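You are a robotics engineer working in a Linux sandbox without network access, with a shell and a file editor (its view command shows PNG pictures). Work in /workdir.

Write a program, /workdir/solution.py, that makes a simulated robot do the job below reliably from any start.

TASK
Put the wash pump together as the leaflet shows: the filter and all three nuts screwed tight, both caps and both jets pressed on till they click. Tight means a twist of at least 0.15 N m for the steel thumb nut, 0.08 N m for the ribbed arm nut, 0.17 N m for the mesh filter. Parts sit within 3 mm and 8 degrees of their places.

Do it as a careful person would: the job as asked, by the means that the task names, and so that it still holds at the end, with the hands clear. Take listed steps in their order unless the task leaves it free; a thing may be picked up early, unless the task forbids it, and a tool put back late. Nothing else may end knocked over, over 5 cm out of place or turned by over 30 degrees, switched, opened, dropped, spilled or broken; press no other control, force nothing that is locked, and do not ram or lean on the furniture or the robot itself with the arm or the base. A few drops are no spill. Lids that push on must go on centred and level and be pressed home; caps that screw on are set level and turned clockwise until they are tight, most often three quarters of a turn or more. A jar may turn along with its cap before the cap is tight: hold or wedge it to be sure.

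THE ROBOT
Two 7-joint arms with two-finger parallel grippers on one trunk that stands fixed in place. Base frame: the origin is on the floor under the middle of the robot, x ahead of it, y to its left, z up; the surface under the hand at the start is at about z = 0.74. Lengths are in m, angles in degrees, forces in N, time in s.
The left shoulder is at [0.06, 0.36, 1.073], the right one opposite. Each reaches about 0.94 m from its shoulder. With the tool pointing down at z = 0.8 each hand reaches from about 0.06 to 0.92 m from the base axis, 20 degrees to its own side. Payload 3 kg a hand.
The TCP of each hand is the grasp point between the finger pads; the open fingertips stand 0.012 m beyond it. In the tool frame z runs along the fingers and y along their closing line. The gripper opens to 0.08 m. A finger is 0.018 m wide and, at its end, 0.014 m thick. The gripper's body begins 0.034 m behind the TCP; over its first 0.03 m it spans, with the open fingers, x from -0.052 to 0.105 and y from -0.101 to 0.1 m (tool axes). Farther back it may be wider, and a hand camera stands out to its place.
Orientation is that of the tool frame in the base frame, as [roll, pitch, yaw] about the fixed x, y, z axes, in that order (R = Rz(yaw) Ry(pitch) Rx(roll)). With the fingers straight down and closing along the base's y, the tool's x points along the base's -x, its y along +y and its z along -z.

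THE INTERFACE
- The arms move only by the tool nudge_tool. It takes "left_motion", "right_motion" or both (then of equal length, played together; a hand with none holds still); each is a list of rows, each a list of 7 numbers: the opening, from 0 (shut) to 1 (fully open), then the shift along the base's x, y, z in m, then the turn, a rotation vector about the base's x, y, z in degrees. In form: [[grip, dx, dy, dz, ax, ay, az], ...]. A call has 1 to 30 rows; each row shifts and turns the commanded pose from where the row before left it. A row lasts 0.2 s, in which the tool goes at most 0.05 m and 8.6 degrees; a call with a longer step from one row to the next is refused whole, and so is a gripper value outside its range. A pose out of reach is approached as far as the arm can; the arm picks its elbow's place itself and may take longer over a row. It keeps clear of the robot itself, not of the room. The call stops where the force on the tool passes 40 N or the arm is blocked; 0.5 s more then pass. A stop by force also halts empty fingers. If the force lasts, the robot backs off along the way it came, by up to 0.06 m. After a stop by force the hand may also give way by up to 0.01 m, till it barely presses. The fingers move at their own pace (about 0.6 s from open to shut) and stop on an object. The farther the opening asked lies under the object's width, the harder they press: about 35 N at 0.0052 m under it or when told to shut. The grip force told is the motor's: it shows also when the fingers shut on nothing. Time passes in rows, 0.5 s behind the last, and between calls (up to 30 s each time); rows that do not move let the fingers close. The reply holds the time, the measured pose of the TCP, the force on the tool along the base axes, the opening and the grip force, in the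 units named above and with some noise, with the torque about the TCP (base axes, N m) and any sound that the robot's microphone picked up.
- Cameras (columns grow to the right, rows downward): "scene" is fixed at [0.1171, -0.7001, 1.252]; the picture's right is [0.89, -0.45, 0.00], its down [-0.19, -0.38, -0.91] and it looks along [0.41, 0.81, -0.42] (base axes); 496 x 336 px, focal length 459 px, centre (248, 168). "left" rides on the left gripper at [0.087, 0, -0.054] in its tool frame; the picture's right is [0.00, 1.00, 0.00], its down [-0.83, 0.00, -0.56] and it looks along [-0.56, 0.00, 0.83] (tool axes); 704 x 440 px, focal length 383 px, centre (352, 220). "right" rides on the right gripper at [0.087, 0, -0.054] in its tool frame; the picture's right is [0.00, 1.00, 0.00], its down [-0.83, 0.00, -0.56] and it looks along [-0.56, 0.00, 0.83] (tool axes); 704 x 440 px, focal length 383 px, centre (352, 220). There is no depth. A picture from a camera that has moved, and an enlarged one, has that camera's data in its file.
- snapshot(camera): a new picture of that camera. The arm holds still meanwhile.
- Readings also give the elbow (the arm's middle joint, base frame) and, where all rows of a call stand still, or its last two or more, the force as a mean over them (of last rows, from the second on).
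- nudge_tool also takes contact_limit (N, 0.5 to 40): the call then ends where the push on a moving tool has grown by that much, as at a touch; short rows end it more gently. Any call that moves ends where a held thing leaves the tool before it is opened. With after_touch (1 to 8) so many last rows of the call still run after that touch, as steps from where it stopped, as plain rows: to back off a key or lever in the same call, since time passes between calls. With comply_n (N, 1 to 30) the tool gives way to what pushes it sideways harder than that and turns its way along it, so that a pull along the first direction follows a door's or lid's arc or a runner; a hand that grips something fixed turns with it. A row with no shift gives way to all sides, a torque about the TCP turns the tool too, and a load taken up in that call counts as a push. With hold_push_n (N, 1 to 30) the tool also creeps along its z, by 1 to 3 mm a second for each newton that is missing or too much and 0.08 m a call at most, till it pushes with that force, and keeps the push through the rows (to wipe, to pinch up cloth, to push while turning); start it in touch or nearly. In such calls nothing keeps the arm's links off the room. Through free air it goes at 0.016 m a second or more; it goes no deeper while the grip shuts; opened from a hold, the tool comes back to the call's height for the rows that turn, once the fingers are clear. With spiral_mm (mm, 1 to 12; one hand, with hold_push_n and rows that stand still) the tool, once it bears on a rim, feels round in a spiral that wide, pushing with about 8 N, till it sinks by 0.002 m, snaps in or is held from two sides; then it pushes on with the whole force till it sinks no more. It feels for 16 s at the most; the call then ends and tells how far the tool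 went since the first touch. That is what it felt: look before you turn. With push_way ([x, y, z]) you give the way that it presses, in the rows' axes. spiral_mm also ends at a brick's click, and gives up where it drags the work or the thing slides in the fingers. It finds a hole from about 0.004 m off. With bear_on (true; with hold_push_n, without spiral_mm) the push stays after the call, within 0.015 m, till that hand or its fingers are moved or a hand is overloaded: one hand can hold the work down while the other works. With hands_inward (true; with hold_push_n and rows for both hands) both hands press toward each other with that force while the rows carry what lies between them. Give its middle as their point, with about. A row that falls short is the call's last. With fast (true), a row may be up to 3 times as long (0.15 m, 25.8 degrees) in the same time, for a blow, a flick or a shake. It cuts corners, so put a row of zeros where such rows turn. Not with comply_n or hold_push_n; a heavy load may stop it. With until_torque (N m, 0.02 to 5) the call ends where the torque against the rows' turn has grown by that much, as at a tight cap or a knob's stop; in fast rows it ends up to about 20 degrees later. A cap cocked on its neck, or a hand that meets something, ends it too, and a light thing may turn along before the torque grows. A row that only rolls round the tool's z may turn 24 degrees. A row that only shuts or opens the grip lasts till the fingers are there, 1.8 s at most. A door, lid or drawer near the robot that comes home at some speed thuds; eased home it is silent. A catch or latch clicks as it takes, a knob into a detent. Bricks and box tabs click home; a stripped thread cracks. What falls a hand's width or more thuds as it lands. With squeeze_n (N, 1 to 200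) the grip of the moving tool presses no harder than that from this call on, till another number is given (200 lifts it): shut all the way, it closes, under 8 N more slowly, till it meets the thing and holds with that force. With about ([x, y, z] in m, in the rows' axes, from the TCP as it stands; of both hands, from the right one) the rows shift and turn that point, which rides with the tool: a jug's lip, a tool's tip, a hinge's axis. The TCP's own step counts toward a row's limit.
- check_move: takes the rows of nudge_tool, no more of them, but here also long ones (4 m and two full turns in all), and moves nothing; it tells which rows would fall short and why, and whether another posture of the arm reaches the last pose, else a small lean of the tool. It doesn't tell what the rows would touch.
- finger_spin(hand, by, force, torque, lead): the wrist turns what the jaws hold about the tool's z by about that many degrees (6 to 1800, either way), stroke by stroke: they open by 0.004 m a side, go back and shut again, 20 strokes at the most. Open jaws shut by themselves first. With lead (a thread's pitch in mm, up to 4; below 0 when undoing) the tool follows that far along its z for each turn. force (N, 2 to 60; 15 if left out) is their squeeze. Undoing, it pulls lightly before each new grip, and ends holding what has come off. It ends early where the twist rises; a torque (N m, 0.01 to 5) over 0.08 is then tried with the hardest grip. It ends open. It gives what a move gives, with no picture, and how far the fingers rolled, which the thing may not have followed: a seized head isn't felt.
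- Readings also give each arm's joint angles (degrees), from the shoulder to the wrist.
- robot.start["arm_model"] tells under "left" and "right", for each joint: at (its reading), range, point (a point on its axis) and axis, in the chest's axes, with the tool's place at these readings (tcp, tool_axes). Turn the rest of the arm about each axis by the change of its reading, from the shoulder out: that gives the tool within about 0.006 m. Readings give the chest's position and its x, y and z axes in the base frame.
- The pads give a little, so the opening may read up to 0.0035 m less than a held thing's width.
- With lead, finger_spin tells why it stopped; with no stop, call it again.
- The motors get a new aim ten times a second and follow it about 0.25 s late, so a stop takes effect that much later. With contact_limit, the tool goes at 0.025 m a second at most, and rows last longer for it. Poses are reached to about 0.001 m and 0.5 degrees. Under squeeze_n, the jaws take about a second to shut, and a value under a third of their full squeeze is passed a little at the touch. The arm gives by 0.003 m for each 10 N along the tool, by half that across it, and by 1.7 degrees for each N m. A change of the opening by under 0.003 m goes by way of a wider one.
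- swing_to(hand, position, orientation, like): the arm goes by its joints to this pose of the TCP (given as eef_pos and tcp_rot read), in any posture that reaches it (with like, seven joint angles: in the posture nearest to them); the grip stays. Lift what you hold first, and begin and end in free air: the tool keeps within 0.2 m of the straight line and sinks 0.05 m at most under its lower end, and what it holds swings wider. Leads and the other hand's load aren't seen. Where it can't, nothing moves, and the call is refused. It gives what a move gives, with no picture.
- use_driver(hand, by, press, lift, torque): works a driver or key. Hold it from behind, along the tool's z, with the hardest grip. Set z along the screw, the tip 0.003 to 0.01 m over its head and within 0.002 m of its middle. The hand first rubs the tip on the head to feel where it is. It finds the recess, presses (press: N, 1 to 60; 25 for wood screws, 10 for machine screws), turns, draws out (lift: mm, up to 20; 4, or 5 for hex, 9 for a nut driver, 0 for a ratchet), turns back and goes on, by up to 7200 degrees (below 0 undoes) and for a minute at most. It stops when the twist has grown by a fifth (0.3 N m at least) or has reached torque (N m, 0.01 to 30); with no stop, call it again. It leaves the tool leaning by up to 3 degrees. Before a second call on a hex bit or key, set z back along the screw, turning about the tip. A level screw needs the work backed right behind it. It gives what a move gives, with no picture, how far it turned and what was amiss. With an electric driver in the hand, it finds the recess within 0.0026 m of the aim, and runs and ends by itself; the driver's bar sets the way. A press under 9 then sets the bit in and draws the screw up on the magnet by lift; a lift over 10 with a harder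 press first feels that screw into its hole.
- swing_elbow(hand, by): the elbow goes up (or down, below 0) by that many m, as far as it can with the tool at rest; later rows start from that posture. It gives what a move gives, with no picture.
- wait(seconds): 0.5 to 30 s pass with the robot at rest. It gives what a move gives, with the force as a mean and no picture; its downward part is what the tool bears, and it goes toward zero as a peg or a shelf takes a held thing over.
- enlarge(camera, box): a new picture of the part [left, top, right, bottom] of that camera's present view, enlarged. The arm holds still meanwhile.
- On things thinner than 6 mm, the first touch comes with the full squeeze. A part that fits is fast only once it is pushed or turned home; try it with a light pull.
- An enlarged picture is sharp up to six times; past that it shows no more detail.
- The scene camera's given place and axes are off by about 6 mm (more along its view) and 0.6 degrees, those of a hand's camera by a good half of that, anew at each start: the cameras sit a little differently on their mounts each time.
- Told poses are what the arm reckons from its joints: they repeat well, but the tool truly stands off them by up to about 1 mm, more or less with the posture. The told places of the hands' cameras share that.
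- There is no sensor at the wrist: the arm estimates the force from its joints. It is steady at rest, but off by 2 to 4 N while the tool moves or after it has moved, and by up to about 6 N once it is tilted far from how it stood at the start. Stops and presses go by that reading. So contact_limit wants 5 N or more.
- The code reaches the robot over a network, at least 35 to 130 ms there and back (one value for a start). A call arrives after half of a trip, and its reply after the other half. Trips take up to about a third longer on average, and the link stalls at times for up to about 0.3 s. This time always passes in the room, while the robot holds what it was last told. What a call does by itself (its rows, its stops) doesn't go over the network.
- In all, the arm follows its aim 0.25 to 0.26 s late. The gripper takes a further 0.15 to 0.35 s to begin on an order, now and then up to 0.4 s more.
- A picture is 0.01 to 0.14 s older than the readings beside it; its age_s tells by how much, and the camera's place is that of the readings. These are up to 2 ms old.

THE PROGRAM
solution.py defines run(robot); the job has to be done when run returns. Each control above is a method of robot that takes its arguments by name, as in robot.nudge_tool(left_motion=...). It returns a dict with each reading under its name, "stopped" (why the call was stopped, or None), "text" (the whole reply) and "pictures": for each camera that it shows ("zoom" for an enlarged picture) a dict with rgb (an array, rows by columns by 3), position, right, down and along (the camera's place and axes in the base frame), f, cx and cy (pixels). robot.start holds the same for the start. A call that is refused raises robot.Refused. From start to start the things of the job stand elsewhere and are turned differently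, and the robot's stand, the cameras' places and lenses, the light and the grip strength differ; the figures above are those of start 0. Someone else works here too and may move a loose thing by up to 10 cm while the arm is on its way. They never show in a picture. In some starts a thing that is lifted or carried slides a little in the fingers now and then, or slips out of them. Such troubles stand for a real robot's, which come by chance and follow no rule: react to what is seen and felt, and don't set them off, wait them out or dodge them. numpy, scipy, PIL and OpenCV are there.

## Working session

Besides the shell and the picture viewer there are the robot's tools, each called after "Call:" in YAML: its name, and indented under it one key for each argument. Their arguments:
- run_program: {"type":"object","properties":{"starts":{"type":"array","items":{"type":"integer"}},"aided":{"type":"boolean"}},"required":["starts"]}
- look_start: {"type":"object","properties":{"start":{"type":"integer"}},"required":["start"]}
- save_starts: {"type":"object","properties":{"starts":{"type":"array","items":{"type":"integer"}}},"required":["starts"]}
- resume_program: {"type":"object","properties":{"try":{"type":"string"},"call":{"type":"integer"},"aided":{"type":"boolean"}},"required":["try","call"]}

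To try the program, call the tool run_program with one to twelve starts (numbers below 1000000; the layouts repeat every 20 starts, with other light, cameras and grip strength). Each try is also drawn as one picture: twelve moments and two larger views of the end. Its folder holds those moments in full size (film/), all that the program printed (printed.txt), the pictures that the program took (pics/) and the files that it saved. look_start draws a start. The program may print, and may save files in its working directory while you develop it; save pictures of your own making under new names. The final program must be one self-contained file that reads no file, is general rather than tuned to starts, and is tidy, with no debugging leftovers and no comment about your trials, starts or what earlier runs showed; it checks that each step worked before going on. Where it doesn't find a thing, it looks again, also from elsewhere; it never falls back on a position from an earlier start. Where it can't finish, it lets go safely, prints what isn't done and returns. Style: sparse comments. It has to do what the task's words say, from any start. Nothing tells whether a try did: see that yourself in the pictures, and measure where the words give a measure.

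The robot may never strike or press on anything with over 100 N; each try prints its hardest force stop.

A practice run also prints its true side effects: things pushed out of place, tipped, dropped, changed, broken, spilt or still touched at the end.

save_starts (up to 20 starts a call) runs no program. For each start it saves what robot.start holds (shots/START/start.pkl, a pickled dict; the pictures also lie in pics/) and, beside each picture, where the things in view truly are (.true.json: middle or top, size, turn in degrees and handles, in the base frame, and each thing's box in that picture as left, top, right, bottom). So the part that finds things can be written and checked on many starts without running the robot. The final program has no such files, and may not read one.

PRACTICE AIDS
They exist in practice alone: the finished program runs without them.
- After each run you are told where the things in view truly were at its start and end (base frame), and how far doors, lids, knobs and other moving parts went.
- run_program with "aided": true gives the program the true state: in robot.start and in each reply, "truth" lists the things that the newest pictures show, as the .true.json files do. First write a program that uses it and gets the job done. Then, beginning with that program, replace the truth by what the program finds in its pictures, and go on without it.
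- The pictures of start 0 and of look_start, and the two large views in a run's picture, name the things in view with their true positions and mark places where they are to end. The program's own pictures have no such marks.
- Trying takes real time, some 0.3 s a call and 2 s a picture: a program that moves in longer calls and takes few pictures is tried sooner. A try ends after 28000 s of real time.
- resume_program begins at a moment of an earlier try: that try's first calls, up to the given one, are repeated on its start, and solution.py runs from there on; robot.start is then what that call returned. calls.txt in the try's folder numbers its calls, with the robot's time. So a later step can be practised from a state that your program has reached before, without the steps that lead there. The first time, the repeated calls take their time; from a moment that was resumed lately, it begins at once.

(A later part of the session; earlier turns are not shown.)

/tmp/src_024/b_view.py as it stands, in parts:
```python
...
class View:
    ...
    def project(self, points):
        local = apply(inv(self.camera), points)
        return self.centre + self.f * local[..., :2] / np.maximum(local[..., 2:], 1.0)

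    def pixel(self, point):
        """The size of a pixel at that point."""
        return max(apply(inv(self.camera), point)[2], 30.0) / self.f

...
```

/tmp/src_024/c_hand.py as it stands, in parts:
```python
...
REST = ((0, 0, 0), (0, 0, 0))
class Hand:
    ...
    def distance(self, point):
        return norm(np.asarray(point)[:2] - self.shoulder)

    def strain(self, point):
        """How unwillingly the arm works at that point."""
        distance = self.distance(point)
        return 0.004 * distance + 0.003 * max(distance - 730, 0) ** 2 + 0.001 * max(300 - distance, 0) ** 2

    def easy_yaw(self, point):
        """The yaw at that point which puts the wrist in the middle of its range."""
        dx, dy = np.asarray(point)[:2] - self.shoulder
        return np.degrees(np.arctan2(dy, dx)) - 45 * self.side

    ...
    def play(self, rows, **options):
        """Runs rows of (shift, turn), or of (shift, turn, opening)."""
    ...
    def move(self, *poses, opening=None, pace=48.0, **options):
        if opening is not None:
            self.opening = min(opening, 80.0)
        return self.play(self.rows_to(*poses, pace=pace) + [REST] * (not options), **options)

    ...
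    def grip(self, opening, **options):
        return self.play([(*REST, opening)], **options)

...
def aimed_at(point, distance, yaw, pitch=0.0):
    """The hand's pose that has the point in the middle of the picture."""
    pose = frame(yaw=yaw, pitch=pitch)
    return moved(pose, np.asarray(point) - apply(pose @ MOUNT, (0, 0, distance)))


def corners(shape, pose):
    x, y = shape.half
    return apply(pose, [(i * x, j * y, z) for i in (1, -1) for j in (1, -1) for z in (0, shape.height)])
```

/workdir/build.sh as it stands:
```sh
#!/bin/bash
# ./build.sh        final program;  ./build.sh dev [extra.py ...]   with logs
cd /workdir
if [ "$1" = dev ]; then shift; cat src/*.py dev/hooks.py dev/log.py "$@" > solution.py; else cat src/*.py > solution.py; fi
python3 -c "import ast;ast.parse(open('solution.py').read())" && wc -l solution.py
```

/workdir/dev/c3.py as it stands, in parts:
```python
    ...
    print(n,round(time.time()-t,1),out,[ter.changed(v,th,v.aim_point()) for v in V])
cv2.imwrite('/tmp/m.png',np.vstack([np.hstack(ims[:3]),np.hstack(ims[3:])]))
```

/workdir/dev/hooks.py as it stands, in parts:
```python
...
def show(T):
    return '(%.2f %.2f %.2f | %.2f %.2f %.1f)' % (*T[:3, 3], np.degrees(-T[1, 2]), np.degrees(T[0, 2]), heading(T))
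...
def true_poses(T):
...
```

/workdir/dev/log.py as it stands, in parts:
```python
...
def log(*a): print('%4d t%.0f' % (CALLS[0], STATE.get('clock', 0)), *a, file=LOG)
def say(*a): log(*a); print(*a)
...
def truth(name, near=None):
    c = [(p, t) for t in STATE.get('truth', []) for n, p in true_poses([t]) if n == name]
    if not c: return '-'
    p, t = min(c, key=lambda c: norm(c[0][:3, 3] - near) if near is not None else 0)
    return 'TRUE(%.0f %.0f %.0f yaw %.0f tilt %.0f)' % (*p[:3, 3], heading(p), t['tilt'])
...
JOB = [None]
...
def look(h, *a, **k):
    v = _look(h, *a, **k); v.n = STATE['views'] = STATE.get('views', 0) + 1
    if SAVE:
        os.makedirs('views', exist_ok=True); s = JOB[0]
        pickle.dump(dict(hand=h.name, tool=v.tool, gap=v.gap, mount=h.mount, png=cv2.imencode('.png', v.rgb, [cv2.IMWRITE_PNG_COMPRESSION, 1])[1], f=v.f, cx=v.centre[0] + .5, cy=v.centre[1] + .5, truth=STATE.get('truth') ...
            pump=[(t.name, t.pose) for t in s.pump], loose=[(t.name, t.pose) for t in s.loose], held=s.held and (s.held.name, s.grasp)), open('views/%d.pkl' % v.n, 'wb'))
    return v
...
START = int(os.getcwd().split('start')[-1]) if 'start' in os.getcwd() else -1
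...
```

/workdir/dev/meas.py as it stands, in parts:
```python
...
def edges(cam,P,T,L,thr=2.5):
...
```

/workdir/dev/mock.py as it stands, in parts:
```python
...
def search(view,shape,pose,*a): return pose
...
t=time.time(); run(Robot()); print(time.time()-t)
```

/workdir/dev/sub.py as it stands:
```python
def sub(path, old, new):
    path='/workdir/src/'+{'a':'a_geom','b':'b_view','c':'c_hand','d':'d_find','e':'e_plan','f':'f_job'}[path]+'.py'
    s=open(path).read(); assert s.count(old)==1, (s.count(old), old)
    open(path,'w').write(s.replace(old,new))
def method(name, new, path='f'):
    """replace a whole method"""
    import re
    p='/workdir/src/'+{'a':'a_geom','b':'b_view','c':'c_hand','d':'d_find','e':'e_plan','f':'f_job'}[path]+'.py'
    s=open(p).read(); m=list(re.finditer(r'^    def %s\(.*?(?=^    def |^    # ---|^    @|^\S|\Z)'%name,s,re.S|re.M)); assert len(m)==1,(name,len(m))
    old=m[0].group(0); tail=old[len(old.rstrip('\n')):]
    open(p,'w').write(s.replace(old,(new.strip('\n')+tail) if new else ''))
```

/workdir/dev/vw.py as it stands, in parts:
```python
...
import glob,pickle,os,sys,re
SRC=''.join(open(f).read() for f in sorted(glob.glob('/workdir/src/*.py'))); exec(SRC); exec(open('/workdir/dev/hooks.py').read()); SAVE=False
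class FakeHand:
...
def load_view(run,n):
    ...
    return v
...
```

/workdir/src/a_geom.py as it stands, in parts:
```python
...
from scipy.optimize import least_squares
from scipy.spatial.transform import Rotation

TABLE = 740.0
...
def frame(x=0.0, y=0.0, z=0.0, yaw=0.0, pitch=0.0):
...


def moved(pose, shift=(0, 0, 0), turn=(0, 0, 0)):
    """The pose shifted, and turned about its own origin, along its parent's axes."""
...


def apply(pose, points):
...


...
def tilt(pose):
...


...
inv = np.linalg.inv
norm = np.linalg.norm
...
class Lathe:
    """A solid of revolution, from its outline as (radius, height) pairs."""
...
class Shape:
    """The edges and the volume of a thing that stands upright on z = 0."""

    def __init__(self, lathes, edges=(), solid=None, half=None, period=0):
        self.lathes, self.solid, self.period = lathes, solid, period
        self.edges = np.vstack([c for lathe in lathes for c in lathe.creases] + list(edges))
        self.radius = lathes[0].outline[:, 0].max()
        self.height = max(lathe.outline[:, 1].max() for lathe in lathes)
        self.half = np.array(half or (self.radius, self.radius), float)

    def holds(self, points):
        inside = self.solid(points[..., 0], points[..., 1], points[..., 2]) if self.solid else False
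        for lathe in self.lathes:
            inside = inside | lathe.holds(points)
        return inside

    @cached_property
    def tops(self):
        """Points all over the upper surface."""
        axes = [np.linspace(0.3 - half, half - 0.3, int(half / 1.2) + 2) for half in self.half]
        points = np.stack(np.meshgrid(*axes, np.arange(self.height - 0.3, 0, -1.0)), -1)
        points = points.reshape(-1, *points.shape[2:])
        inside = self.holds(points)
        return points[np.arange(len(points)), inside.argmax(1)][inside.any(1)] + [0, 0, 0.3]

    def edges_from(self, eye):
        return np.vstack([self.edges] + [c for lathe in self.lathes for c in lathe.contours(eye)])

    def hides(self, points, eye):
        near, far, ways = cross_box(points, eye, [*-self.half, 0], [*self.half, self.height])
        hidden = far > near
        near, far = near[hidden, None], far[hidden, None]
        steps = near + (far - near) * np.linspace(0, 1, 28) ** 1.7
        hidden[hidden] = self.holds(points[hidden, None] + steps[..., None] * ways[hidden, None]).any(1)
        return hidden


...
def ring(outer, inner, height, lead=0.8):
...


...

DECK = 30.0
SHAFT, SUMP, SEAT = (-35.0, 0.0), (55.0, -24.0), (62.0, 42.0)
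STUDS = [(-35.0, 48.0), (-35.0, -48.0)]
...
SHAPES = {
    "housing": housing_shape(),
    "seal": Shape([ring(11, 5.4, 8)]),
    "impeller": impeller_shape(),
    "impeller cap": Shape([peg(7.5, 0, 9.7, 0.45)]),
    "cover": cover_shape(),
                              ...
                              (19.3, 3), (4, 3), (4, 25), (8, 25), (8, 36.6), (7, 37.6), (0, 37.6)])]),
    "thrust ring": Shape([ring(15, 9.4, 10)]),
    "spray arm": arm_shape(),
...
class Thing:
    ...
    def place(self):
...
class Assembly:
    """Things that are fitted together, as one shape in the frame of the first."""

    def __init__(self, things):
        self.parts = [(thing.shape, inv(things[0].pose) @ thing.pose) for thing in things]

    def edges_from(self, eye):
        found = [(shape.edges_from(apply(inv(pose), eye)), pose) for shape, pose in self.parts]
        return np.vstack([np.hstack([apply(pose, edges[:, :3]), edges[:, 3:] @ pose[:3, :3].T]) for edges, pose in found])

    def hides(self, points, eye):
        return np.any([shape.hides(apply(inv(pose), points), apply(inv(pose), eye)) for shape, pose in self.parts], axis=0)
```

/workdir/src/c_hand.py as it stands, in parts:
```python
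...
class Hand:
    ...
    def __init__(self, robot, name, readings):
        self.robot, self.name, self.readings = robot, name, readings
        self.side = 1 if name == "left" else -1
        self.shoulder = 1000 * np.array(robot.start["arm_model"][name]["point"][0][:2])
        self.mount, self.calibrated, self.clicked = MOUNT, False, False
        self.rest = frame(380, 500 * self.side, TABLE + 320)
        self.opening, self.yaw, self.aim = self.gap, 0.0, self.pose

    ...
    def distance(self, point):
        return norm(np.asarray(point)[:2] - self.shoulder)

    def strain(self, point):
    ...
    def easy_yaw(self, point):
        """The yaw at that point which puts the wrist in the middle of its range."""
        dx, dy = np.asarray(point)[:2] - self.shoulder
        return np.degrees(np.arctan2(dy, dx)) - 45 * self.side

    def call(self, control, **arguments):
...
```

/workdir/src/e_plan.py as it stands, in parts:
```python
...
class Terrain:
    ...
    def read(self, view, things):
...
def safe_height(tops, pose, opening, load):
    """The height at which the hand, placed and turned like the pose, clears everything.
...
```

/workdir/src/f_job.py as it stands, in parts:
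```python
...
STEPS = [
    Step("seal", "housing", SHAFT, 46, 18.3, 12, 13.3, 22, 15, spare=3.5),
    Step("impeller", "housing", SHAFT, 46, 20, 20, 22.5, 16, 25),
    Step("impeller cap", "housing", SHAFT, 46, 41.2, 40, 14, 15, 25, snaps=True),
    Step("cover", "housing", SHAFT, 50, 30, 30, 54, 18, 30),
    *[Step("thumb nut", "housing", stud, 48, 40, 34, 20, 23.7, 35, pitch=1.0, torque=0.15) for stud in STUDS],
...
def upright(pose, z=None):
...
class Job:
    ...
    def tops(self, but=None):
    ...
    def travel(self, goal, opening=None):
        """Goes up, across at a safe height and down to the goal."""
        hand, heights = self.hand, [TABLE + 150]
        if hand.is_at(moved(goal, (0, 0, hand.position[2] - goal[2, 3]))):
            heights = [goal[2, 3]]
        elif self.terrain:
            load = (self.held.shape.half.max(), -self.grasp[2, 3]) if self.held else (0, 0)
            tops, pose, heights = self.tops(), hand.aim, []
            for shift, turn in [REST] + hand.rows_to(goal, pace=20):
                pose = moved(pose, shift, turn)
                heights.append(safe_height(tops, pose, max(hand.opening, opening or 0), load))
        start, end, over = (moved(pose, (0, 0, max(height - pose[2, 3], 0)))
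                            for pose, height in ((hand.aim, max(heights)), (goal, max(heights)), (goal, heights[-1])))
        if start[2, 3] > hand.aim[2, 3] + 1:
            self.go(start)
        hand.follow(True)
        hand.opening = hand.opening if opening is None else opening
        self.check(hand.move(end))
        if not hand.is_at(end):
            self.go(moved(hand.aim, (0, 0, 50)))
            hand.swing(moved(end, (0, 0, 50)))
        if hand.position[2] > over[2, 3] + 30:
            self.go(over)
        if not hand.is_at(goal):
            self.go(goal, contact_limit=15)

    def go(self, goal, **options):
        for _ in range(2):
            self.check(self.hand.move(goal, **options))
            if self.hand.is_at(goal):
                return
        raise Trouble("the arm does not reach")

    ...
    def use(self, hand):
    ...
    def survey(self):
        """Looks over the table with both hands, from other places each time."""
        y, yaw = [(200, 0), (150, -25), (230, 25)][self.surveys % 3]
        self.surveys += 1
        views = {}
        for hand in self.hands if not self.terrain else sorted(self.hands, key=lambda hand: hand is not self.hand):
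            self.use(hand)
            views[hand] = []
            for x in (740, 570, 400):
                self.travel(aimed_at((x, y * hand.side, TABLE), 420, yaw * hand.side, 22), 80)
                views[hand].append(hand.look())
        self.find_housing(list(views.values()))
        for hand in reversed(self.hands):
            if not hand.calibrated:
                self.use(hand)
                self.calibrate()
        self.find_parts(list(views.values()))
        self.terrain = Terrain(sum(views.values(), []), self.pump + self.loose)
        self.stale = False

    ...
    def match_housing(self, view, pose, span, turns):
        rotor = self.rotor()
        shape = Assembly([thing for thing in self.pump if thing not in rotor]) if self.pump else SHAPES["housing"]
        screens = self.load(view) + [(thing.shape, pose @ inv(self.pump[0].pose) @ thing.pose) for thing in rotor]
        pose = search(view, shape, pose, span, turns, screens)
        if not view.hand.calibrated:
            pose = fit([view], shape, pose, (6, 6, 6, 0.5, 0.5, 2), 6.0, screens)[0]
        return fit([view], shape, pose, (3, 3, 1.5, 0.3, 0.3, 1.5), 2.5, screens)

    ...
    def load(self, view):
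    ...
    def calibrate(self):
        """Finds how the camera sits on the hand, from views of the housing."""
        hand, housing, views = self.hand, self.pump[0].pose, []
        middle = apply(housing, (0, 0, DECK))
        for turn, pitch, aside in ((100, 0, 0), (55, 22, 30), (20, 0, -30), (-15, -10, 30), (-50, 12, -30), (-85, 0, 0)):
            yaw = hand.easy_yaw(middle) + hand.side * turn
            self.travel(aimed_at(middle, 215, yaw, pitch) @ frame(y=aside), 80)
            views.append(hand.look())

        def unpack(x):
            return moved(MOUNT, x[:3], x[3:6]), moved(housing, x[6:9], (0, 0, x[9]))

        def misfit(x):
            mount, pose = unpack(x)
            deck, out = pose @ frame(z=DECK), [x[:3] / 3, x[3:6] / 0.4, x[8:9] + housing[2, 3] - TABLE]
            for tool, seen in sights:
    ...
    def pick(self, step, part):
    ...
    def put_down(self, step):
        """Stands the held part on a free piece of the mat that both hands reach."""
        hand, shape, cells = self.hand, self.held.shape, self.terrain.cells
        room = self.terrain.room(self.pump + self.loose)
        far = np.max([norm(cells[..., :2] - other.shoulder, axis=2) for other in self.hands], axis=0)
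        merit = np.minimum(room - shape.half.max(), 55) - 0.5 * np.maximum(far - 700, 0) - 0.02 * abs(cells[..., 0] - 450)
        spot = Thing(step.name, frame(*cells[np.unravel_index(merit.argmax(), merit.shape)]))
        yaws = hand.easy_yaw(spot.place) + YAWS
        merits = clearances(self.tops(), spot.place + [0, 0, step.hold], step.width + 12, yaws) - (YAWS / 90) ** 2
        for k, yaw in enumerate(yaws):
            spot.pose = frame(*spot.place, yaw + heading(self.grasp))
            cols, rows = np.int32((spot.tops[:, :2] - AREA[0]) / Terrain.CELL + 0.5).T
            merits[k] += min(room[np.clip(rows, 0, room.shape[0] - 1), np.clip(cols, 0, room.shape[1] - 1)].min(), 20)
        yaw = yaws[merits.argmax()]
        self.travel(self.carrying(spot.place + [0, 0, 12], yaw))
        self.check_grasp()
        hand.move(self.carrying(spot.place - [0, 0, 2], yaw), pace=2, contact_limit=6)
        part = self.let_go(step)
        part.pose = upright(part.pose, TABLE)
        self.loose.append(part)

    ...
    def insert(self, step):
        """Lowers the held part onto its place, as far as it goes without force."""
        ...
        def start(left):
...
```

```bash
cd /workdir && export OPENBLAS_NUM_THREADS=1 && python3 - <<'E'
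import sys; sys.path.insert(0,'/workdir/dev')
from sub import *
sub('c','''        self.shoulder = 1000 * np.array(robot.start["arm_model"][name]["point"][0][:2])
''','''        self.shoulder = 1000 * np.add(robot.start["arm_model"][name]["point"][0], robot.start["chest position"])
''')
sub('c','''        return norm(np.asarray(point)[:2] - self.shoulder)
''','''        return norm(np.asarray(point)[..., :2] - self.shoulder[:2], axis=-1)
''')
sub('c','''        dx, dy = np.asarray(point)[:2] - self.shoulder
        return np.degrees(np.arctan2(dy, dx)) - 45 * self.side
''','''        dx, dy = np.asarray(point)[:2] - self.shoulder[:2]
        return np.degrees(np.arctan2(dy, dx)) - 45 * self.side

    def within_reach(self, pose):
        """The pose, drawn toward the shoulder if the arm would be stretched there."""
        x, y, z = apply(inv(pose), self.shoulder)
        excess = max(np.hypot(np.hypot(x, y) - 88, z - 207) - 690, 0)
        return moved(pose, (self.shoulder - pose[:3, 3]) * [1, 1, 0] * excess / self.distance(pose[:3, 3]))
''')
sub('f','''norm(cells[..., :2] - other.shoulder, axis=2) for other''','''other.distance(cells) for other''')
sub('f','''            self.go(moved(hand.aim, (0, 0, 50)))
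            hand.swing''','''            hand.move(moved(hand.aim, (0, 0, 50)))
            hand.swing''')
sub('f','''                self.travel(aimed_at((x, y * hand.side, TABLE), 420, yaw * hand.side, 22), 80)
                views[hand].append(hand.look())
''','''                self.hover(aimed_at((x, y * hand.side, TABLE), 420, yaw * hand.side, 22))
                views[hand].append(hand.look())
''')
sub('f','''            self.travel(aimed_at(middle, 215, yaw, pitch) @ frame(y=aside), 80)
''','''            self.hover(aimed_at(middle, 215, yaw, pitch) @ frame(y=aside))
''')
sub('f','''    def go(self, goal, **options):
''','''    def hover(self, pose):
        """Goes as near to a pose to look from as the arm's reach and the room allow."""
        pose = self.hand.within_reach(pose)
        if self.terrain:
            pose[2, 3] = max(pose[2, 3], safe_height(self.tops(), pose, 80, (0, 0)))
        self.travel(self.hand.within_reach(pose), 80)

    def go(self, goal, **options):
''')
E
python3 -c "
import pickle
for n in (0,3,7):
    s=pickle.load(open('/workdir/shots/%d/start.pkl'%n,'rb')); print(s['chest position'],s['chest axes'], s['arm_model']['right']['point'][0])
import json,glob
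d=pickle.load(open('/workdir/runs/026_start46/views/76.pkl','rb')); print([t for t in d['truth'] if 'thumb' in t['name']])
d=pickle.load(open('/workdir/runs/024_start1/views/203.pkl','rb')); print([t for t in d['truth'] if 'jet' in t['name']])
"
```

```text
[0.0, -0.0, 1.0729] [[1.0, 0.0004, 0.0], [-0.0004, 1.0, 0.0], [0.0, 0.0, 1.0]] [0.06, -0.36, 0.0]
[0.0, -0.0, 1.073] [[1.0, 0.0, 0.0], [0.0, 1.0, 0.0], [0.0, 0.0, 1.0]] [0.06, -0.36, 0.0]
[0.0, 0.0001, 1.073] [[1.0, 0.0004, 0.0], [-0.0004, 1.0, 0.0], [0.0, 0.0, 1.0]] [0.06, -0.36, 0.0]
[{'name': 'steel thumb nut', 'centre': [0.613, -0.064, 0.783], 'size': [0.024, 0.024, 0.018], 'yaw': 104.0, 'tilt': 0, 'foot_top_z': [0.774, 0.792]}, {'name': 'steel thumb nut', 'centre': [0.502, 0.069, 0.749], 'size': [0.024, 0.024, 0.018], 'yaw': -173.0, 'tilt': 180, 'foot_top_z': [0.74, 0.758]}]
[{'name': 'spray jet', 'centre': [0.449, 0.001, 0.746], 'size': [0.016, 0.016, 0.013], 'yaw': -176.0, 'tilt': 0, 'foot_top_z': [0.74, 0.753]}, {'name': 'spray jet', 'centre': [0.508, 0.018, 0.746], 'size': [0.016, 0.016, 0.013], 'yaw': 31.0, 'tilt': 180, 'foot_top_z': [0.74, 0.753]}]
```

```bash
cd /workdir && export OPENBLAS_NUM_THREADS=1 && python3 - <<'E'
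import sys; sys.path.insert(0,'/workdir/dev')
from sub import *
sub('a','''from scipy.spatial.transform import Rotation
''','''from scipy.spatial import ConvexHull
from scipy.spatial.transform import Rotation
''')
sub('a','''    def __init__(self, lathes, edges=(), solid=None, half=None, period=0):
        self.lathes, self.solid, self.period = lathes, solid, period
''','''    def __init__(self, lathes, edges=(), solid=None, half=None, period=0, reversible=False):
        self.lathes, self.solid, self.period, self.reversible = lathes, solid, period, reversible
''')
sub('a','''    def edges_from(self, eye):
        return np.vstack([self.edges] + [c for''','''    @cached_property
    def waist(self):
        """The point of the axis at which the thing is widest."""
        heights = self.edges[norm(self.edges[:, :2], axis=1) > self.radius - 0.3, 2]
        return np.array([0, 0, (heights.min() + heights.max()) / 2])

    @cached_property
    def rests(self):
        """The poses in which a round thing can lie with its middle over the origin, its top toward -x."""
        outline = np.round([(side * np.hypot(x, y), z) for x, y, z in self.edges[:, :3] for side in (1, -1)], 1)
        hull, poses = ConvexHull(outline), []
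        for (out, up, offset), ends in zip(hull.equations, outline[hull.simplices]):
            lean = abs(np.degrees(np.arctan2(out, -up)))
            if out > -1e-6 and norm(ends[0] - ends[1]) > 2.5 and not (self.reversible and lean > 170):
                poses.append(frame(np.sin(np.radians(lean)) * self.height / 2, 0, -offset, 0, -lean))
        return sorted(poses, key=tilt)

    def edges_from(self, eye):
        return np.vstack([self.edges] + [c for''')
sub('a','''DECK = 30.0
''','''def cap(radius, height, bevel, bore, depth):
    return Lathe([(bore, 0), (radius, 0), (radius, height - bevel), (radius - bevel, height), (0, height),
                  (0, depth), (bore, depth), (bore, 0)])


DECK = 30.0
''')
sub('a','''Shape([ring(11, 5.4, 8)])''','''Shape([ring(11, 5.4, 8)], reversible=True)''')
sub('a','''Shape([ring(15, 9.4, 10)])''','''Shape([ring(15, 9.4, 10)], reversible=True)''')
sub('a','''    """Things that are fitted together, as one shape in the frame of the first."""

    def __init__(self, things):
        self.parts = [(thing.shape, inv(things[0].pose) @ thing.pose) for thing in things]
''','''    """Several things as one shape, in the frame of the origin."""

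    def __init__(self, things, origin):
        self.parts = [(shape, inv(origin) @ pose) for shape, pose in things]
''')
sub('f','''        shape = Assembly([thing for thing in self.pump if thing not in rotor]) if self.pump else SHAPES["housing"]
''','''        fixed = [thing for thing in self.pump if thing not in rotor]
        shape = Assembly(fixed, fixed[0].pose) if fixed else SHAPES["housing"]
''')
E
cat > dev/y1.py <<'E'

# ======== drop experiment
def run(robot):
    s = Job(robot); JOB[0] = s
    try:
        s.survey()
        rng = np.random.default_rng(START)
        dropped = []
        for step in STEPS:
            if step.name in ('cover', 'spray arm') and START % 2: continue
            s.todo = [step]
            parts = [t for t in s.loose if t.name == step.name and t not in dropped]
            if not parts: continue
            part = parts[0]
            try:
                s.use(min(s.hands, key=lambda h: h.strain(part.place))); h = s.hand
                s.pick(step, part)
                pitch = 0 if step.name in ('cover', 'spray arm') else rng.choice([-28, 48, 48])
                s.go(moved(h.aim, (0, 0, rng.choice([35, 60, 75]))))
                h.move(h.aim @ frame(pitch=pitch), opening=0)
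                r = h.play([(*REST, 80), REST, REST, REST, REST])
                s.held = None; part.pose = upright(part.pose, TABLE); s.loose.append(part); dropped.append(part)
                s.hover(aimed_at(part.place, 330, h.yaw)); h.look()
                say(step.name, pitch, show(part.pose)[:14], truth(step.name, part.place))
                c = [p for n, p in true_poses(STATE['truth']) if n == step.name]
                if c: part.pose = upright(min(c, key=lambda p: norm(p[:3, 3] - part.place)), TABLE)
                middle = part.place + [0, 0, 10]
                for turn in (-120, 0, 120):
                    s.hover(aimed_at(middle, 220, h.easy_yaw(middle) + turn))
                    v = h.look(corners(*part), 25)
                log('LOCATE', step.name, '|', v.n, '|', *part.place[:2], '|', truth(step.name, part.place))
            except (Trouble, robot.Refused) as e:
                say(step.name, e)
                if s.held: s.hand.grip(80); s.held = None
        s.todo = list(STEPS); s.survey(); log('LASTVIEW', STATE['views'])
    except Exception:
        log(traceback.format_exc()); print(traceback.format_exc()[-400:])
E
./build.sh dev && python3 dev/mock.py 22 | tail -3; ./build.sh dev dev/y1.py; python3 - <<'E'
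exec(open('/workdir/dev/vw.py').read())
for k,s in SHAPES.items():
    if s.period<180: print(k, s.waist, [(round(tilt(p)), np.round(p[:3,3],1).tolist()) for p in s.rests])
E
```

```text
1564 solution.py
ok   jet l over 0.0 call 447 t425 real 3
The pump is put together.
2.5342772006988525
1601 solution.py
seal [0.  0.  3.8] [(0, [0.0, 0.0, -0.0]), (90, [4.0, 0.0, 11.0])]
impeller [0.  0.  4.3] [(0, [0.0, 0.0, -0.0]), (93, [10.0, 0.0, 25.1]), (146, [5.5, 0.0, 20.8]), (180, [0.0, 0.0, 20.0])]
impeller cap [0.    0.    4.625] [(0, [0.0, 0.0, -0.0]), (90, [4.8, 0.0, 7.5]), (180, [0.0, 0.0, 9.7])]
thumb nut [ 0.    0.   12.75] [(0, [0.0, 0.0, -0.0]), (59, [7.7, 0.0, 6.0]), (90, [9.0, 0.0, 11.8]), (180, [0.0, 0.0, 18.0])]
valve [0. 0. 7.] [(0, [0.0, 0.0, -0.0]), (90, [17.0, 0.0, 8.0]), (99, [16.8, 0.0, 9.9]), (180, [0.0, 0.0, 34.0])]
valve cap [ 0.     0.    11.725] [(0, [0.0, 0.0, -0.0]), (90, [12.0, 0.0, 15.4]), (180, [0.0, 0.0, 24.0])]
filter [ 0.   0.  22.7] [(0, [0.0, 0.0, -0.0]), (90, [23.0, 0.0, 26.0]), (180, [0.0, 0.0, 45.9])]
strainer [ 0.   0.  21.2] [(0, [0.0, 0.0, -0.0]), (81, [18.6, 0.0, 22.0]), (141, [11.9, 0.0, 33.6]), (180, [0.0, 0.0, 37.6])]
thrust ring [0.  0.  4.8] [(0, [0.0, 0.0, -0.0]), (90, [5.0, 0.0, 15.0])]
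arm nut [0.  0.  7.2] [(0, [0.0, 0.0, -0.0]), (90, [7.5, 0.0, 14.8]), (180, [0.0, 0.0, 15.0])]
jet [0.  0.  5.3] [(0, [0.0, 0.0, -0.0]), (90, [6.5, 0.0, 8.0]), (173, [0.8, 0.0, 13.1]), (180, [0.0, 0.0, 13.0])]
```

Call:
run_program:
  starts: [71,62,65,68]
  aided: true

```text
start 71: the program ran to its end; ended at 509 s after 328 calls; force stops 0; side effects: none; picture: runs/027_start71/film.png
truly, at the start (base frame, m): pump housing middle [0.633, -0.11, 0.764], turned -88.0 degrees; shaft seal middle [0.412, 0.039, 0.744], turned -121.0 degrees; pump impeller middle [0.394, -0.193, 0.75], turned -76.0 degrees; pump cover middle [0.703, 0.112, 0.778], turned -73.0 degrees; thrust ring middle [0.694, 0.233, 0.745], turned -142.0 degrees; spare spray arm middle [0.428, -0.066, 0.749], turned 151.0 degrees; drain valve middle [0.614, 0.018, 0.757], turned -5.0 degrees; coarse strainer middle [0.524, -0.357, 0.759], turned 175.0 degrees; impeller cap middle [0.481, 0.195, 0.745], turned -43.0 degrees; steel thumb nut middle [0.482, 0.057, 0.749], turned -163.0 degrees; steel thumb nut middle [0.397, -0.287, 0.749], turned -63.0 degrees; ribbed arm nut middle [0.51, -0.234, 0.748], turned -66.0 degrees; spray jet middle [0.451, -0.247, 0.746], turned 14.0 degrees; spray jet middle [0.725, -0.296, 0.746], turned -114.0 degrees; valve cap middle [0.847, -0.288, 0.752], turned -173.0 degrees; mesh filter middle [0.63, -0.266, 0.763], turned -70.0 degrees
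truly, at the end (base frame, m): pump housing middle [0.633, -0.11, 0.764], turned -88.0 degrees; shaft seal middle [0.41, 0.089, 0.744], turned 125.0 degrees; pump impeller middle [0.362, -0.238, 0.75], turned -77.0 degrees; pump cover middle [0.646, 0.082, 0.778], turned -72.0 degrees; thrust ring middle [0.704, 0.206, 0.745], turned -142.0 degrees; spare spray arm middle [0.428, -0.066, 0.749], turned 151.0 degrees; drain valve middle [0.611, 0.032, 0.747], turned 16.0 degrees; coarse strainer middle [0.579, -0.45, 0.759], turned -115.0 degrees; impeller cap middle [0.466, 0.297, 0.745], turned -61.0 degrees; steel thumb nut middle [0.486, 0.028, 0.749], turned -176.0 degrees; steel thumb nut middle [0.45, -0.195, 0.75], turned 42.0 degrees; ribbed arm nut middle [0.481, -0.319, 0.748], turned 28.0 degrees; spray jet middle [0.499, -0.158, 0.746], turned 13.0 degrees; spray jet middle [0.793, -0.213, 0.746], turned -114.0 degrees; valve cap middle [0.832, -0.385, 0.752], turned 161.0 degrees; mesh filter middle [0.59, -0.322, 0.763], turned -69.0 degrees
seal 48 (412.45 38.14  TRUE(410 89 740 yaw 125 tilt 180)
impeller 48 (394.66 -192.5 TRUE(375 -250 740 yaw -76 tilt 0)
impeller cap 48 (481.31 194.52 TRUE(466 297 740 yaw -61 tilt 0)
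thumb nut 48 (397.47 -286.4 TRUE(450 -195 734 yaw 42 tilt 58)
thumb nut 48 (482.44 57.01  TRUE(486 28 740 yaw -176 tilt 180)
valve -28 (614.47 16.79  TRUE(611 32 735 yaw 16 tilt 98)
valve cap 48 (847.26 -289.6 TRUE(832 -385 740 yaw 161 tilt 180)
filter 48 (630.05 -266.3 TRUE(590 -322 740 yaw -69 tilt 0)
strainer -28 (524.62 -357.9 TRUE(579 -450 721 yaw -115 tilt 141)
thrust ring -28 (694.47 232.42 TRUE(704 206 740 yaw -142 tilt 0)
arm nut 48 (510.63 -234.0 TRUE(481 -319 740 yaw 28 tilt 180)
jet -28 (451.24 -247.5 TRUE(499 -158 740 yaw 13 tilt 0)
jet -28 (725.56 -296.8 TRUE(793 -213 740 yaw -114 tilt 0)

start 62: the program ran to its end; ended at 562 s after 365 calls; force stops 0; side effects: none; picture: runs/027_start62/film.png
truly, at the start (base frame, m): pump housing middle [0.636, 0.07, 0.764], turned -90.0 degrees; shaft seal middle [0.507, 0.058, 0.744], turned -136.0 degrees; pump impeller middle [0.605, 0.386, 0.75], turned -115.0 degrees; pump cover middle [0.606, 0.263, 0.778], turned 88.0 degrees; thrust ring middle [0.365, 0.325, 0.745], turned 73.0 degrees; spare spray arm middle [0.385, 0.181, 0.749], turned -78.0 degrees; drain valve middle [0.761, 0.001, 0.757], turned 148.0 degrees; coarse strainer middle [0.368, 0.028, 0.759], turned -49.0 degrees; impeller cap middle [0.51, 0.23, 0.745], turned 108.0 degrees; steel thumb nut middle [0.39, -0.074, 0.749], turned -52.0 degrees; steel thumb nut middle [0.672, -0.144, 0.749], turned -166.0 degrees; ribbed arm nut middle [0.572, -0.149, 0.748], turned 36.0 degrees; spray jet middle [0.515, -0.023, 0.746], turned 107.0 degrees; spray jet middle [0.759, 0.17, 0.746], turned 67.0 degrees; valve cap middle [0.577, -0.061, 0.752], turned -175.0 degrees; mesh filter middle [0.707, -0.077, 0.763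], turned 60.0 degrees
truly, at the end (base frame, m): pump housing middle [0.636, 0.07, 0.764], turned -90.0 degrees; shaft seal middle [0.501, 0.107, 0.744], turned 151.0 degrees; pump impeller middle [0.554, 0.432, 0.75], turned -116.0 degrees; pump cover middle [0.606, 0.263, 0.778], turned 88.0 degrees; thrust ring middle [0.384, 0.304, 0.745], turned 74.0 degrees; spare spray arm middle [0.386, 0.182, 0.749], turned -78.0 degrees; drain valve middle [0.724, 0.027, 0.747], turned -44.0 degrees; coarse strainer middle [0.366, 0.092, 0.759], turned -46.0 degrees; impeller cap middle [0.46, 0.266, 0.745], turned 4.0 degrees; steel thumb nut middle [0.389, -0.081, 0.752], turned -6.0 degrees; steel thumb nut middle [0.725, -0.286, 0.75], turned 176.0 degrees; ribbed arm nut middle [0.561, -0.127, 0.755], turned 31.0 degrees; spray jet middle [0.554, 0.065, 0.748], turned -177.0 degrees; spray jet middle [0.802, 0.138, 0.746], turned 147.0 degrees; valve cap middle [0.632, -0.068, 0.752], turned -32.0 degrees; mesh filter middle [0.674, -0.16, 0.766], turned -21.0 degrees
seal 48 (506.14 57.92  TRUE(501 107 740 yaw 151 tilt 180)
impeller 48 (605.86 384.76 TRUE(554 432 740 yaw -116 tilt 0)
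impeller cap 48 (511.04 229.39 TRUE(460 266 740 yaw 4 tilt 180)
cover 0 (605.82 263.07 TRUE(606 263 740 yaw 88 tilt 0)
thumb nut -28 (389.44 -73.36 TRUE(389 -81 735 yaw -6 tilt 90)
thumb nut 48 (672.08 -143.3 TRUE(725 -286 731 yaw 176 tilt 58)
valve 48 (760.94 0.84 7 TRUE(724 27 737 yaw -44 tilt 98)
valve cap 48 (576.36 -61.17 TRUE(632 -68 740 yaw -32 tilt 0)
filter 48 (706.63 -76.14 TRUE(674 -160 737 yaw -21 tilt 90)
strainer 48 (367.51 27.60  TRUE(371 93 740 yaw -48 tilt 0)
thrust ring the arm does not reach
spray arm 0 (385.33 180.84 TRUE(386 182 740 yaw -78 tilt 0)
arm nut 48 (571.61 -149.3 TRUE(561 -127 739 yaw 31 tilt 90)
jet -28 (758.75 170.08 TRUE(802 138 740 yaw 147 tilt 180)
jet -28 (515.11 -22.51 TRUE(554 65 738 yaw -177 tilt 90)

start 65: the program ran to its end; ended at 510 s after 338 calls; force stops 0; side effects: none; picture: runs/027_start65/film.png
truly, at the start (base frame, m): pump housing middle [0.579, -0.022, 0.764], turned -92.0 degrees; shaft seal middle [0.439, 0.053, 0.744], turned 175.0 degrees; pump impeller middle [0.338, 0.034, 0.75], turned -166.0 degrees; pump cover middle [0.667, 0.237, 0.778], turned 20.0 degrees; thrust ring middle [0.489, 0.236, 0.745], turned -87.0 degrees; spare spray arm middle [0.386, -0.083, 0.749], turned -32.0 degrees; drain valve middle [0.565, 0.106, 0.757], turned 101.0 degrees; coarse strainer middle [0.582, -0.276, 0.759], turned -113.0 degrees; impeller cap middle [0.684, -0.101, 0.745], turned 90.0 degrees; steel thumb nut middle [0.429, -0.311, 0.749], turned 92.0 degrees; steel thumb nut middle [0.65, -0.306, 0.749], turned -58.0 degrees; ribbed arm nut middle [0.41, 0.103, 0.748], turned -159.0 degrees; spray jet middle [0.602, -0.167, 0.746], turned -167.0 degrees; spray jet middle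 [0.534, -0.147, 0.746], turned -131.0 degrees; valve cap middle [0.664, -0.159, 0.752], turned -175.0 degrees; mesh filter middle [0.361, -0.267, 0.763], turned -92.0 degrees
truly, at the end (base frame, m): pump housing middle [0.579, -0.022, 0.764], turned -92.0 degrees; shaft seal middle [0.442, 0.015, 0.744], turned -169.0 degrees; pump impeller middle [0.343, 0.101, 0.75], turned -165.0 degrees; pump cover middle [0.667, 0.237, 0.778], turned 20.0 degrees; thrust ring middle [0.466, 0.278, 0.745], turned 146.0 degrees; spare spray arm middle [0.386, -0.083, 0.749], turned -32.0 degrees; drain valve middle [0.599, 0.103, 0.747], turned -68.0 degrees; coarse strainer middle [0.558, -0.309, 0.759], turned -114.0 degrees; impeller cap middle [0.679, -0.091, 0.748], turned 97.0 degrees; steel thumb nut middle [0.434, -0.326, 0.75], turned 80.0 degrees; steel thumb nut middle [0.712, -0.394, 0.749], turned 134.0 degrees; ribbed arm nut middle [0.429, 0.077, 0.748], turned -158.0 degrees; spray jet middle [0.597, -0.153, 0.746], turned 180.0 degrees; spray jet middle [0.535, -0.138, 0.746], turned -131.0 degrees; valve cap middle [0.693, -0.121, 0.756], turned 78.0 degrees; mesh filter middle [0.327, -0.333, 0.763], turned -92.0 degrees
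seal -28 (439.62 52.82  TRUE(442 15 740 yaw -169 tilt 180)
impeller 48 (337.51 32.70  TRUE(343 101 740 yaw -165 tilt 0)
impeller cap -28 (684.70 -100.7 TRUE(680 -103 739 yaw 97 tilt 90)
thumb nut 48 (429.15 -310.6 TRUE(434 -326 733 yaw 80 tilt 58)
thumb nut 48 (650.33 -306.0 TRUE(712 -394 740 yaw 134 tilt 180)
valve 48 (565.50 105.50 TRUE(599 103 734 yaw -68 tilt 98)
valve cap -28 (663.18 -159.8 TRUE(693 -121 740 yaw 78 tilt 90)
filter 48 (361.38 -266.9 TRUE(327 -333 740 yaw -92 tilt 0)
filter the arm does not reach
strainer 48 (582.28 -276.1 TRUE(558 -309 740 yaw -114 tilt 0)
thrust ring 48 (489.27 235.78 TRUE(466 278 740 yaw 146 tilt 180)
arm nut -28 (410.47 102.37 TRUE(429 77 740 yaw -158 tilt 0)
jet 48 (601.62 -166.7 TRUE(597 -153 740 yaw 180 tilt 180)
jet -28 (533.84 -147.7 TRUE(535 -138 740 yaw -131 tilt 0)

start 68: the program ran to its end; ended at 573 s after 359 calls; force stops 0; side effects: none; picture: runs/027_start68/film.png
truly, at the start (base frame, m): pump housing middle [0.633, 0.022, 0.764], turned 98.0 degrees; shaft seal middle [0.491, -0.043, 0.744], turned -89.0 degrees; pump impeller middle [0.536, 0.251, 0.75], turned 33.0 degrees; pump cover middle [0.676, 0.294, 0.778], turned 106.0 degrees; thrust ring middle [0.437, 0.106, 0.745], turned 27.0 degrees; spare spray arm middle [0.431, -0.239, 0.749], turned -96.0 degrees; drain valve middle [0.768, 0.035, 0.757], turned 78.0 degrees; coarse strainer middle [0.576, -0.163, 0.759], turned 25.0 degrees; impeller cap middle [0.438, 0.198, 0.745], turned -89.0 degrees; steel thumb nut middle [0.444, -0.063, 0.749], turned -159.0 degrees; steel thumb nut middle [0.504, -0.099, 0.749], turned -37.0 degrees; ribbed arm nut middle [0.384, -0.042, 0.748], turned -6.0 degrees; spray jet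 middle [0.818, -0.206, 0.746], turned -5.0 degrees; spray jet middle [0.516, -0.261, 0.746], turned 123.0 degrees; valve cap middle [0.693, 0.209, 0.752], turned 174.0 degrees; mesh filter middle [0.698, -0.15, 0.763], turned -84.0 degrees
truly, at the end (base frame, m): pump housing middle [0.633, 0.022, 0.764], turned 98.0 degrees; shaft seal middle [0.462, -0.118, 0.744], turned -93.0 degrees; pump impeller middle [0.495, 0.318, 0.75], turned 33.0 degrees; pump cover middle [0.675, 0.294, 0.778], turned 106.0 degrees; thrust ring middle [0.442, 0.08, 0.745], turned 26.0 degrees; spare spray arm middle [0.432, -0.239, 0.749], turned -96.0 degrees; coarse strainer middle [0.561, -0.199, 0.759], turned 24.0 degrees; impeller cap middle [0.449, 0.174, 0.748], turned -159.0 degrees; steel thumb nut middle [0.454, 0.011, 0.75], turned -172.0 degrees; steel thumb nut middle [0.531, -0.024, 0.752], turned -20.0 degrees; ribbed arm nut middle [0.383, -0.032, 0.748], turned -6.0 degrees; spray jet middle [0.792, -0.243, 0.748], turned -35.0 degrees; spray jet middle [0.575, -0.403, 0.746], turned 123.0 degrees; valve cap middle [0.706, 0.194, 0.752], turned 174.0 degrees; mesh filter middle [0.655, -0.209, 0.763], turned -70.0 degrees; blue button middle [0.455, 0.36, 0.747], turned -90.0 degrees
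seal 48 (491.29 -43.11 TRUE(462 -118 740 yaw -93 tilt 0)
impeller 48 (537.22 250.29 TRUE(495 318 740 yaw 33 tilt 0)
impeller cap -28 (439.07 197.54 TRUE(449 174 738 yaw -159 tilt 90)
cover 0 (676.57 293.40 TRUE(675 294 740 yaw 106 tilt 0)
thumb nut 48 (504.17 -99.18 TRUE(444 -63 740 yaw -159 tilt 0)
thumb nut 48 (444.83 -62.56 TRUE(454 11 732 yaw -172 tilt 58)
valve 48 (767.68 33.92  TRUE(734 62 734 yaw 48 tilt 98)
valve cap -28 (693.49 208.08 TRUE(706 194 740 yaw 174 tilt 0)
filter 48 (698.88 -150.1 TRUE(655 -209 740 yaw -70 tilt 0)
strainer 48 (576.51 -162.6 TRUE(561 -199 740 yaw 24 tilt 0)
thrust ring -28 (437.31 105.07 TRUE(442 80 740 yaw 26 tilt 0)
spray arm 0 (431.35 -238.9 TRUE(432 -239 740 yaw -96 tilt 0)
arm nut -28 (383.56 -42.08 TRUE(383 -32 740 yaw -6 tilt 0)
jet -28 (516.10 -261.3 TRUE(575 -403 740 yaw 123 tilt 0)
jet 48 (818.84 -206.2 TRUE(792 -243 737 yaw -35 tilt 90)
```

```bash
cd /workdir && grep -h "out of reach" runs/027*/log.txt | cut -c1-330; grep -h LOCATE runs/027_start62/log.txt; cat > dev/lv.py <<'E'
exec(open('/workdir/dev/vw.py').read())
CASES=[]
for run in sorted(os.listdir('/workdir/runs')):
    if not run.startswith('027'): continue
    for l in open('/workdir/runs/%s/log.txt'%run):
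        m=re.search(r'LOCATE (.*) \| (\d+) \| (\S+) (\S+) \| TRUE\((\S+) (\S+) \S+ yaw (\S+) tilt (\d+)',l)
        if m: CASES.append(dict(run=run,name=m[1],n=int(m[2]),at=(float(m[3]),float(m[4])),true=(float(m[5]),float(m[6])),yaw=float(m[7]),tilt=int(m[8])))
E
python3 - <<'E'
exec(open('/workdir/dev/lv.py').read())
ims=[]
for c in sorted(CASES,key=lambda c:c['name']):
    if c['tilt']!=180: continue
    v=load_view(c['run'],c['n']-1)
    u,w=v.project(np.array([[*c['true'],TABLE+8.]]))[0]
    s=int(26/v.pixel([*c['true'],TABLE]))
    im=cv2.getRectSubPix(v.rgb,(2*s,2*s),(float(u),float(w)))[::-1,::-1,::-1]
    im=cv2.resize(im,(300,300),interpolation=cv2.INTER_CUBIC); cv2.putText(im,c['name'],(3,14),0,.5,(0,255,255),1); ims.append(im)
while len(ims)%4: ims.append(0*ims[0])
cv2.imwrite('/tmp/m.png',np.vstack([np.hstack(ims[i:i+4]) for i in range(0,len(ims),4)]))
E
```

```text
 176 t273     l nudge 7  (760.40 1.90 812.20 | 2.63 4.01 -32.0) gap 8.8/22 [0.0, 1.2, 0.2] [-0.02, -0.27, -0.01]  ['left hand out of reach, approached as far as the arm can: row 1 (row 1: the arm is stretched; short by 0.0 m and 3.0 degrees)']
 217 t337     r nudge 7  (705.50 -78.90 843.40 | -31.59 12.57 68.3) gap 51.0/13 [0.3, -1.3, -2.0] [-0.1, 0.12, -0.12]  ['right hand out of reach, approached as far as the arm can: row 5 (row 5: the arm is stretched; short by 0.001 m and 3.0 degrees)']
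 262 t410     l nudge 6  (346.50 348.90 841.20 | -14.77 -11.70 -51.6) gap 79.6/0 [-2.1, -0.5, 1.0] [0.13, -0.44, 0.04]  ['left hand out of reach, approached as far as the arm can: row 2 (row 2: joint 4 at its end (1 is at the shoulder); short by 0.017 m and 2.0 degrees)']
 263 t411     l nudge 3  (347.60 348.40 844.30 | -14.77 -11.70 -51.6) gap 79.6/0 [-0.4, -0.5, 1.2] [0.14, -0.27, 0.03]  ['left hand out of reach, approached as far as the arm can: row 1 (row 1: joint 3, 4 at its end (1 is at the shoulder); short by 0.022 m and 0.0 degrees)']
 265 t416     l nudge 3  (305.20 401.70 973.40 | 0.10 0.20 -52.0) gap 79.6/0 [0.5, -0.2, 1.8] [0.01, -0.24, 0.15]  ["left hand out of reach, approached as far as the arm can: row 2 (row 2: the arm would meet the robot's body; short by 0.015 m and 0.0 degrees)"]
 266 t416     l nudge 2  (305.10 401.60 973.40 | 0.02 0.14 -52.0) gap 79.6/0 [0.8, -0.7, 1.4] [0.07, -0.24, 0.14]  ["left hand out of reach, approached as far as the arm can: row 1 (row 1: the arm would meet the robot's body; short by 0.015 m and 0.0 degrees)"]
 216 t331     r nudge 16  (308.60 -344.30 924.60 | -0.13 0.06 18.6) gap 79.5/0 [-0.6, 2.3, 0.7] [-0.13, 0.0, -0.18]  ['right hand out of reach, approached as far as the arm can: row 12 (row 12: joint 2, 4 at its end (1 is at the shoulder); short by 0.005 m and 8.0 degrees)']
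 219 t334     r nudge 3  (305.90 -362.30 933.80 | -0.45 0.24 50.7) gap 79.5/0 [-1.0, 2.7, 0.4] [-0.43, -0.09, -0.15]  ['right hand out of reach, approached as far as the arm can: row 2 (row 2: joint 2, 4 at its end (1 is at the shoulder); short by 0.009 m and 0.0 degrees)']
 220 t335     r nudge 2  (306.70 -361.80 930.70 | -0.09 0.20 50.7) gap 79.5/0 [-1.0, 0.4, -0.8] [-0.04, -0.12, -0.14]  ['right hand out of reach, approached as far as the arm can: row 1 (row 1: joint 2, 4 at its end (1 is at the shoulder); short by 0.007 m and 0.0 degrees)']
 169 t276     l nudge 7  (767.70 34.80 812.60 | 4.67 5.45 -39.8) gap 8.7/23 [-1.6, 0.0, -0.4] [0.1, -0.13, 0.09]  ['left hand out of reach, approached as far as the arm can: row 2 (row 2: the arm is stretched; short by 0.0 m and 8.0 degrees)']
 335 t535     r nudge 7  (818.00 -205.60 813.90 | -9.90 6.45 56.4) gap 14.8/35 [1.2, 1.1, 0.6] [0.0, -0.04, -0.17]  ['right hand out of reach, approached as far as the arm can: row 2 (row 2: the arm is stretched; short by 0.0 m and 4.0 degrees)']
 178 t283     r nudge 7  (845.90 -289.50 821.50 | -15.51 2.40 80.1) gap 29.7/37 [1.2, -0.3, -0.9] [-0.07, 0.09, 0.06]  ['right hand out of reach, approached as far as the arm can: row 3 (row 3: the arm is stretched; short by 0.001 m and 8.0 degrees)']
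  62 t102 LOCATE seal | 26 | 501.0 107.0 | TRUE(501 107 740 yaw 151 tilt 180)
  81 t131 LOCATE impeller | 34 | 554.0 432.0 | TRUE(554 432 740 yaw -116 tilt 0)
 100 t160 LOCATE impeller cap | 42 | 460.0 266.0 | TRUE(460 266 740 yaw 4 tilt 180)
 120 t189 LOCATE cover | 50 | 606.0 263.0 | TRUE(606 263 740 yaw 88 tilt 0)
 142 t221 LOCATE thumb nut | 58 | 389.0 -81.0 | TRUE(389 -81 735 yaw -6 tilt 90)
 164 t255 LOCATE thumb nut | 66 | 725.0 -286.0 | TRUE(725 -286 731 yaw 176 tilt 58)
 185 t290 LOCATE valve | 74 | 724.0 27.0 | TRUE(724 27 737 yaw -44 tilt 98)
 207 t324 LOCATE valve cap | 82 | 632.0 -68.0 | TRUE(632 -68 740 yaw -32 tilt 0)
 229 t357 LOCATE filter | 90 | 674.0 -160.0 | TRUE(674 -160 737 yaw -21 tilt 90)
 250 t392 LOCATE strainer | 98 | 371.0 93.0 | TRUE(371 93 740 yaw -48 tilt 0)
 285 t443 LOCATE spray arm | 110 | 386.0 182.0 | TRUE(386 182 740 yaw -78 tilt 0)
 307 t472 LOCATE arm nut | 118 | 561.0 -127.0 | TRUE(561 -127 739 yaw 31 tilt 90)
 330 t510 LOCATE jet | 126 | 802.0 138.0 | TRUE(802 138 740 yaw 147 tilt 180)
 352 t543 LOCATE jet | 134 | 554.0 65.0 | TRUE(554 65 738 yaw -177 tilt 90)
```

View /tmp/m.png

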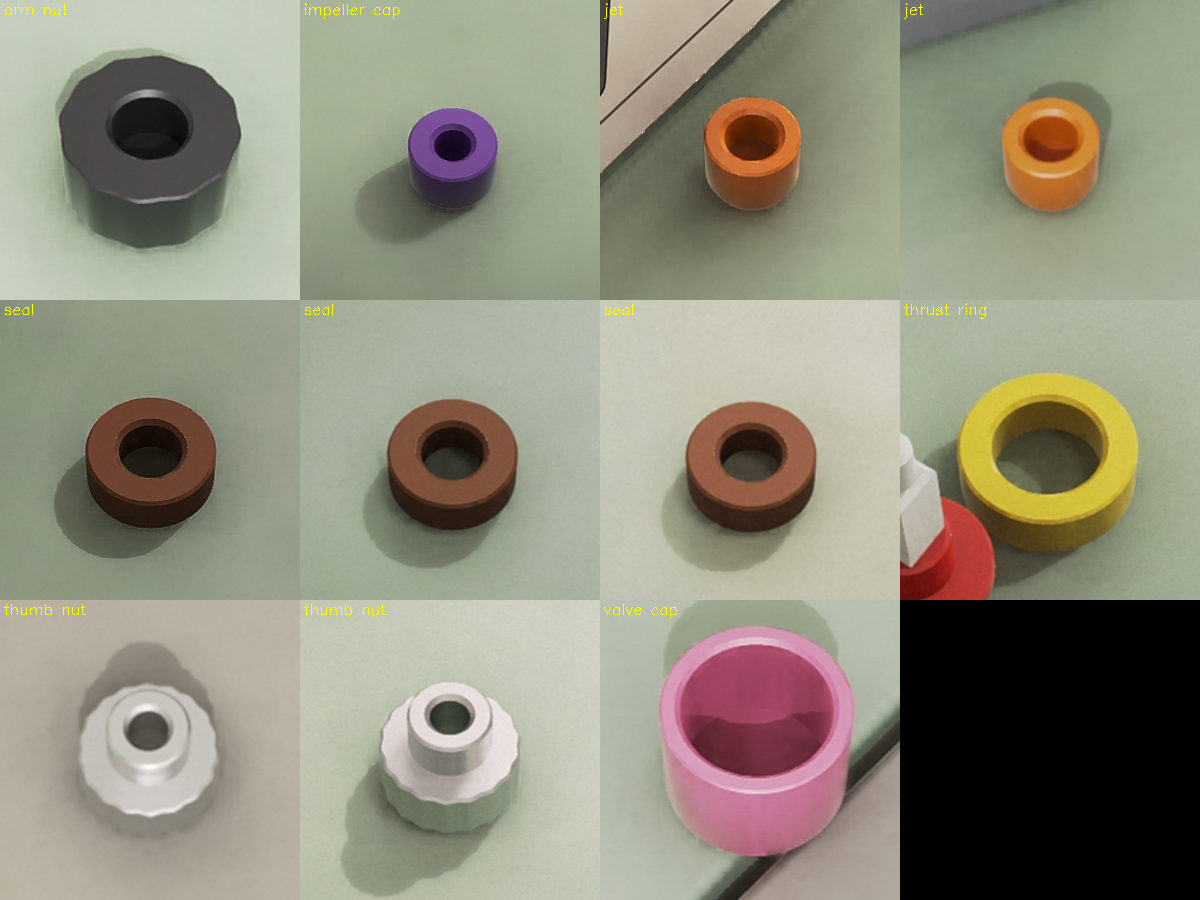

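```bash
cd /workdir && python3 - <<'E'
exec(open('/workdir/dev/lv.py').read())
ims=[];seen=set()
for c in sorted(CASES,key=lambda c:c['name']):
    if c['tilt'] in (0,180) or (c['name'],c['tilt']) in seen: continue
    seen.add((c['name'],c['tilt']))
    for k in (2,1,0):
        v=load_view(c['run'],c['n']-k)
        u,w=v.project(np.array([[*c['true'],TABLE+SHAPES[c['name']].radius*.8]]))[0]
        s=int((SHAPES[c['name']].radius*1.1+14)/v.pixel([*c['true'],TABLE]))
        im=cv2.getRectSubPix(v.rgb,(2*s,2*s),(float(u),float(w)))[::-1,::-1,::-1]
        im=cv2.resize(im,(200,200),interpolation=cv2.INTER_CUBIC); cv2.putText(im,'%s %d'%(c['name'],c['tilt']),(3,14),0,.5,(0,255,255),1); ims.append(im)
while len(ims)%6: ims.append(0*ims[0])
cv2.imwrite('/tmp/m.png',np.vstack([np.hstack(ims[i:i+6]) for i in range(0,len(ims),6)]))
E
```

```text
(no output)
```

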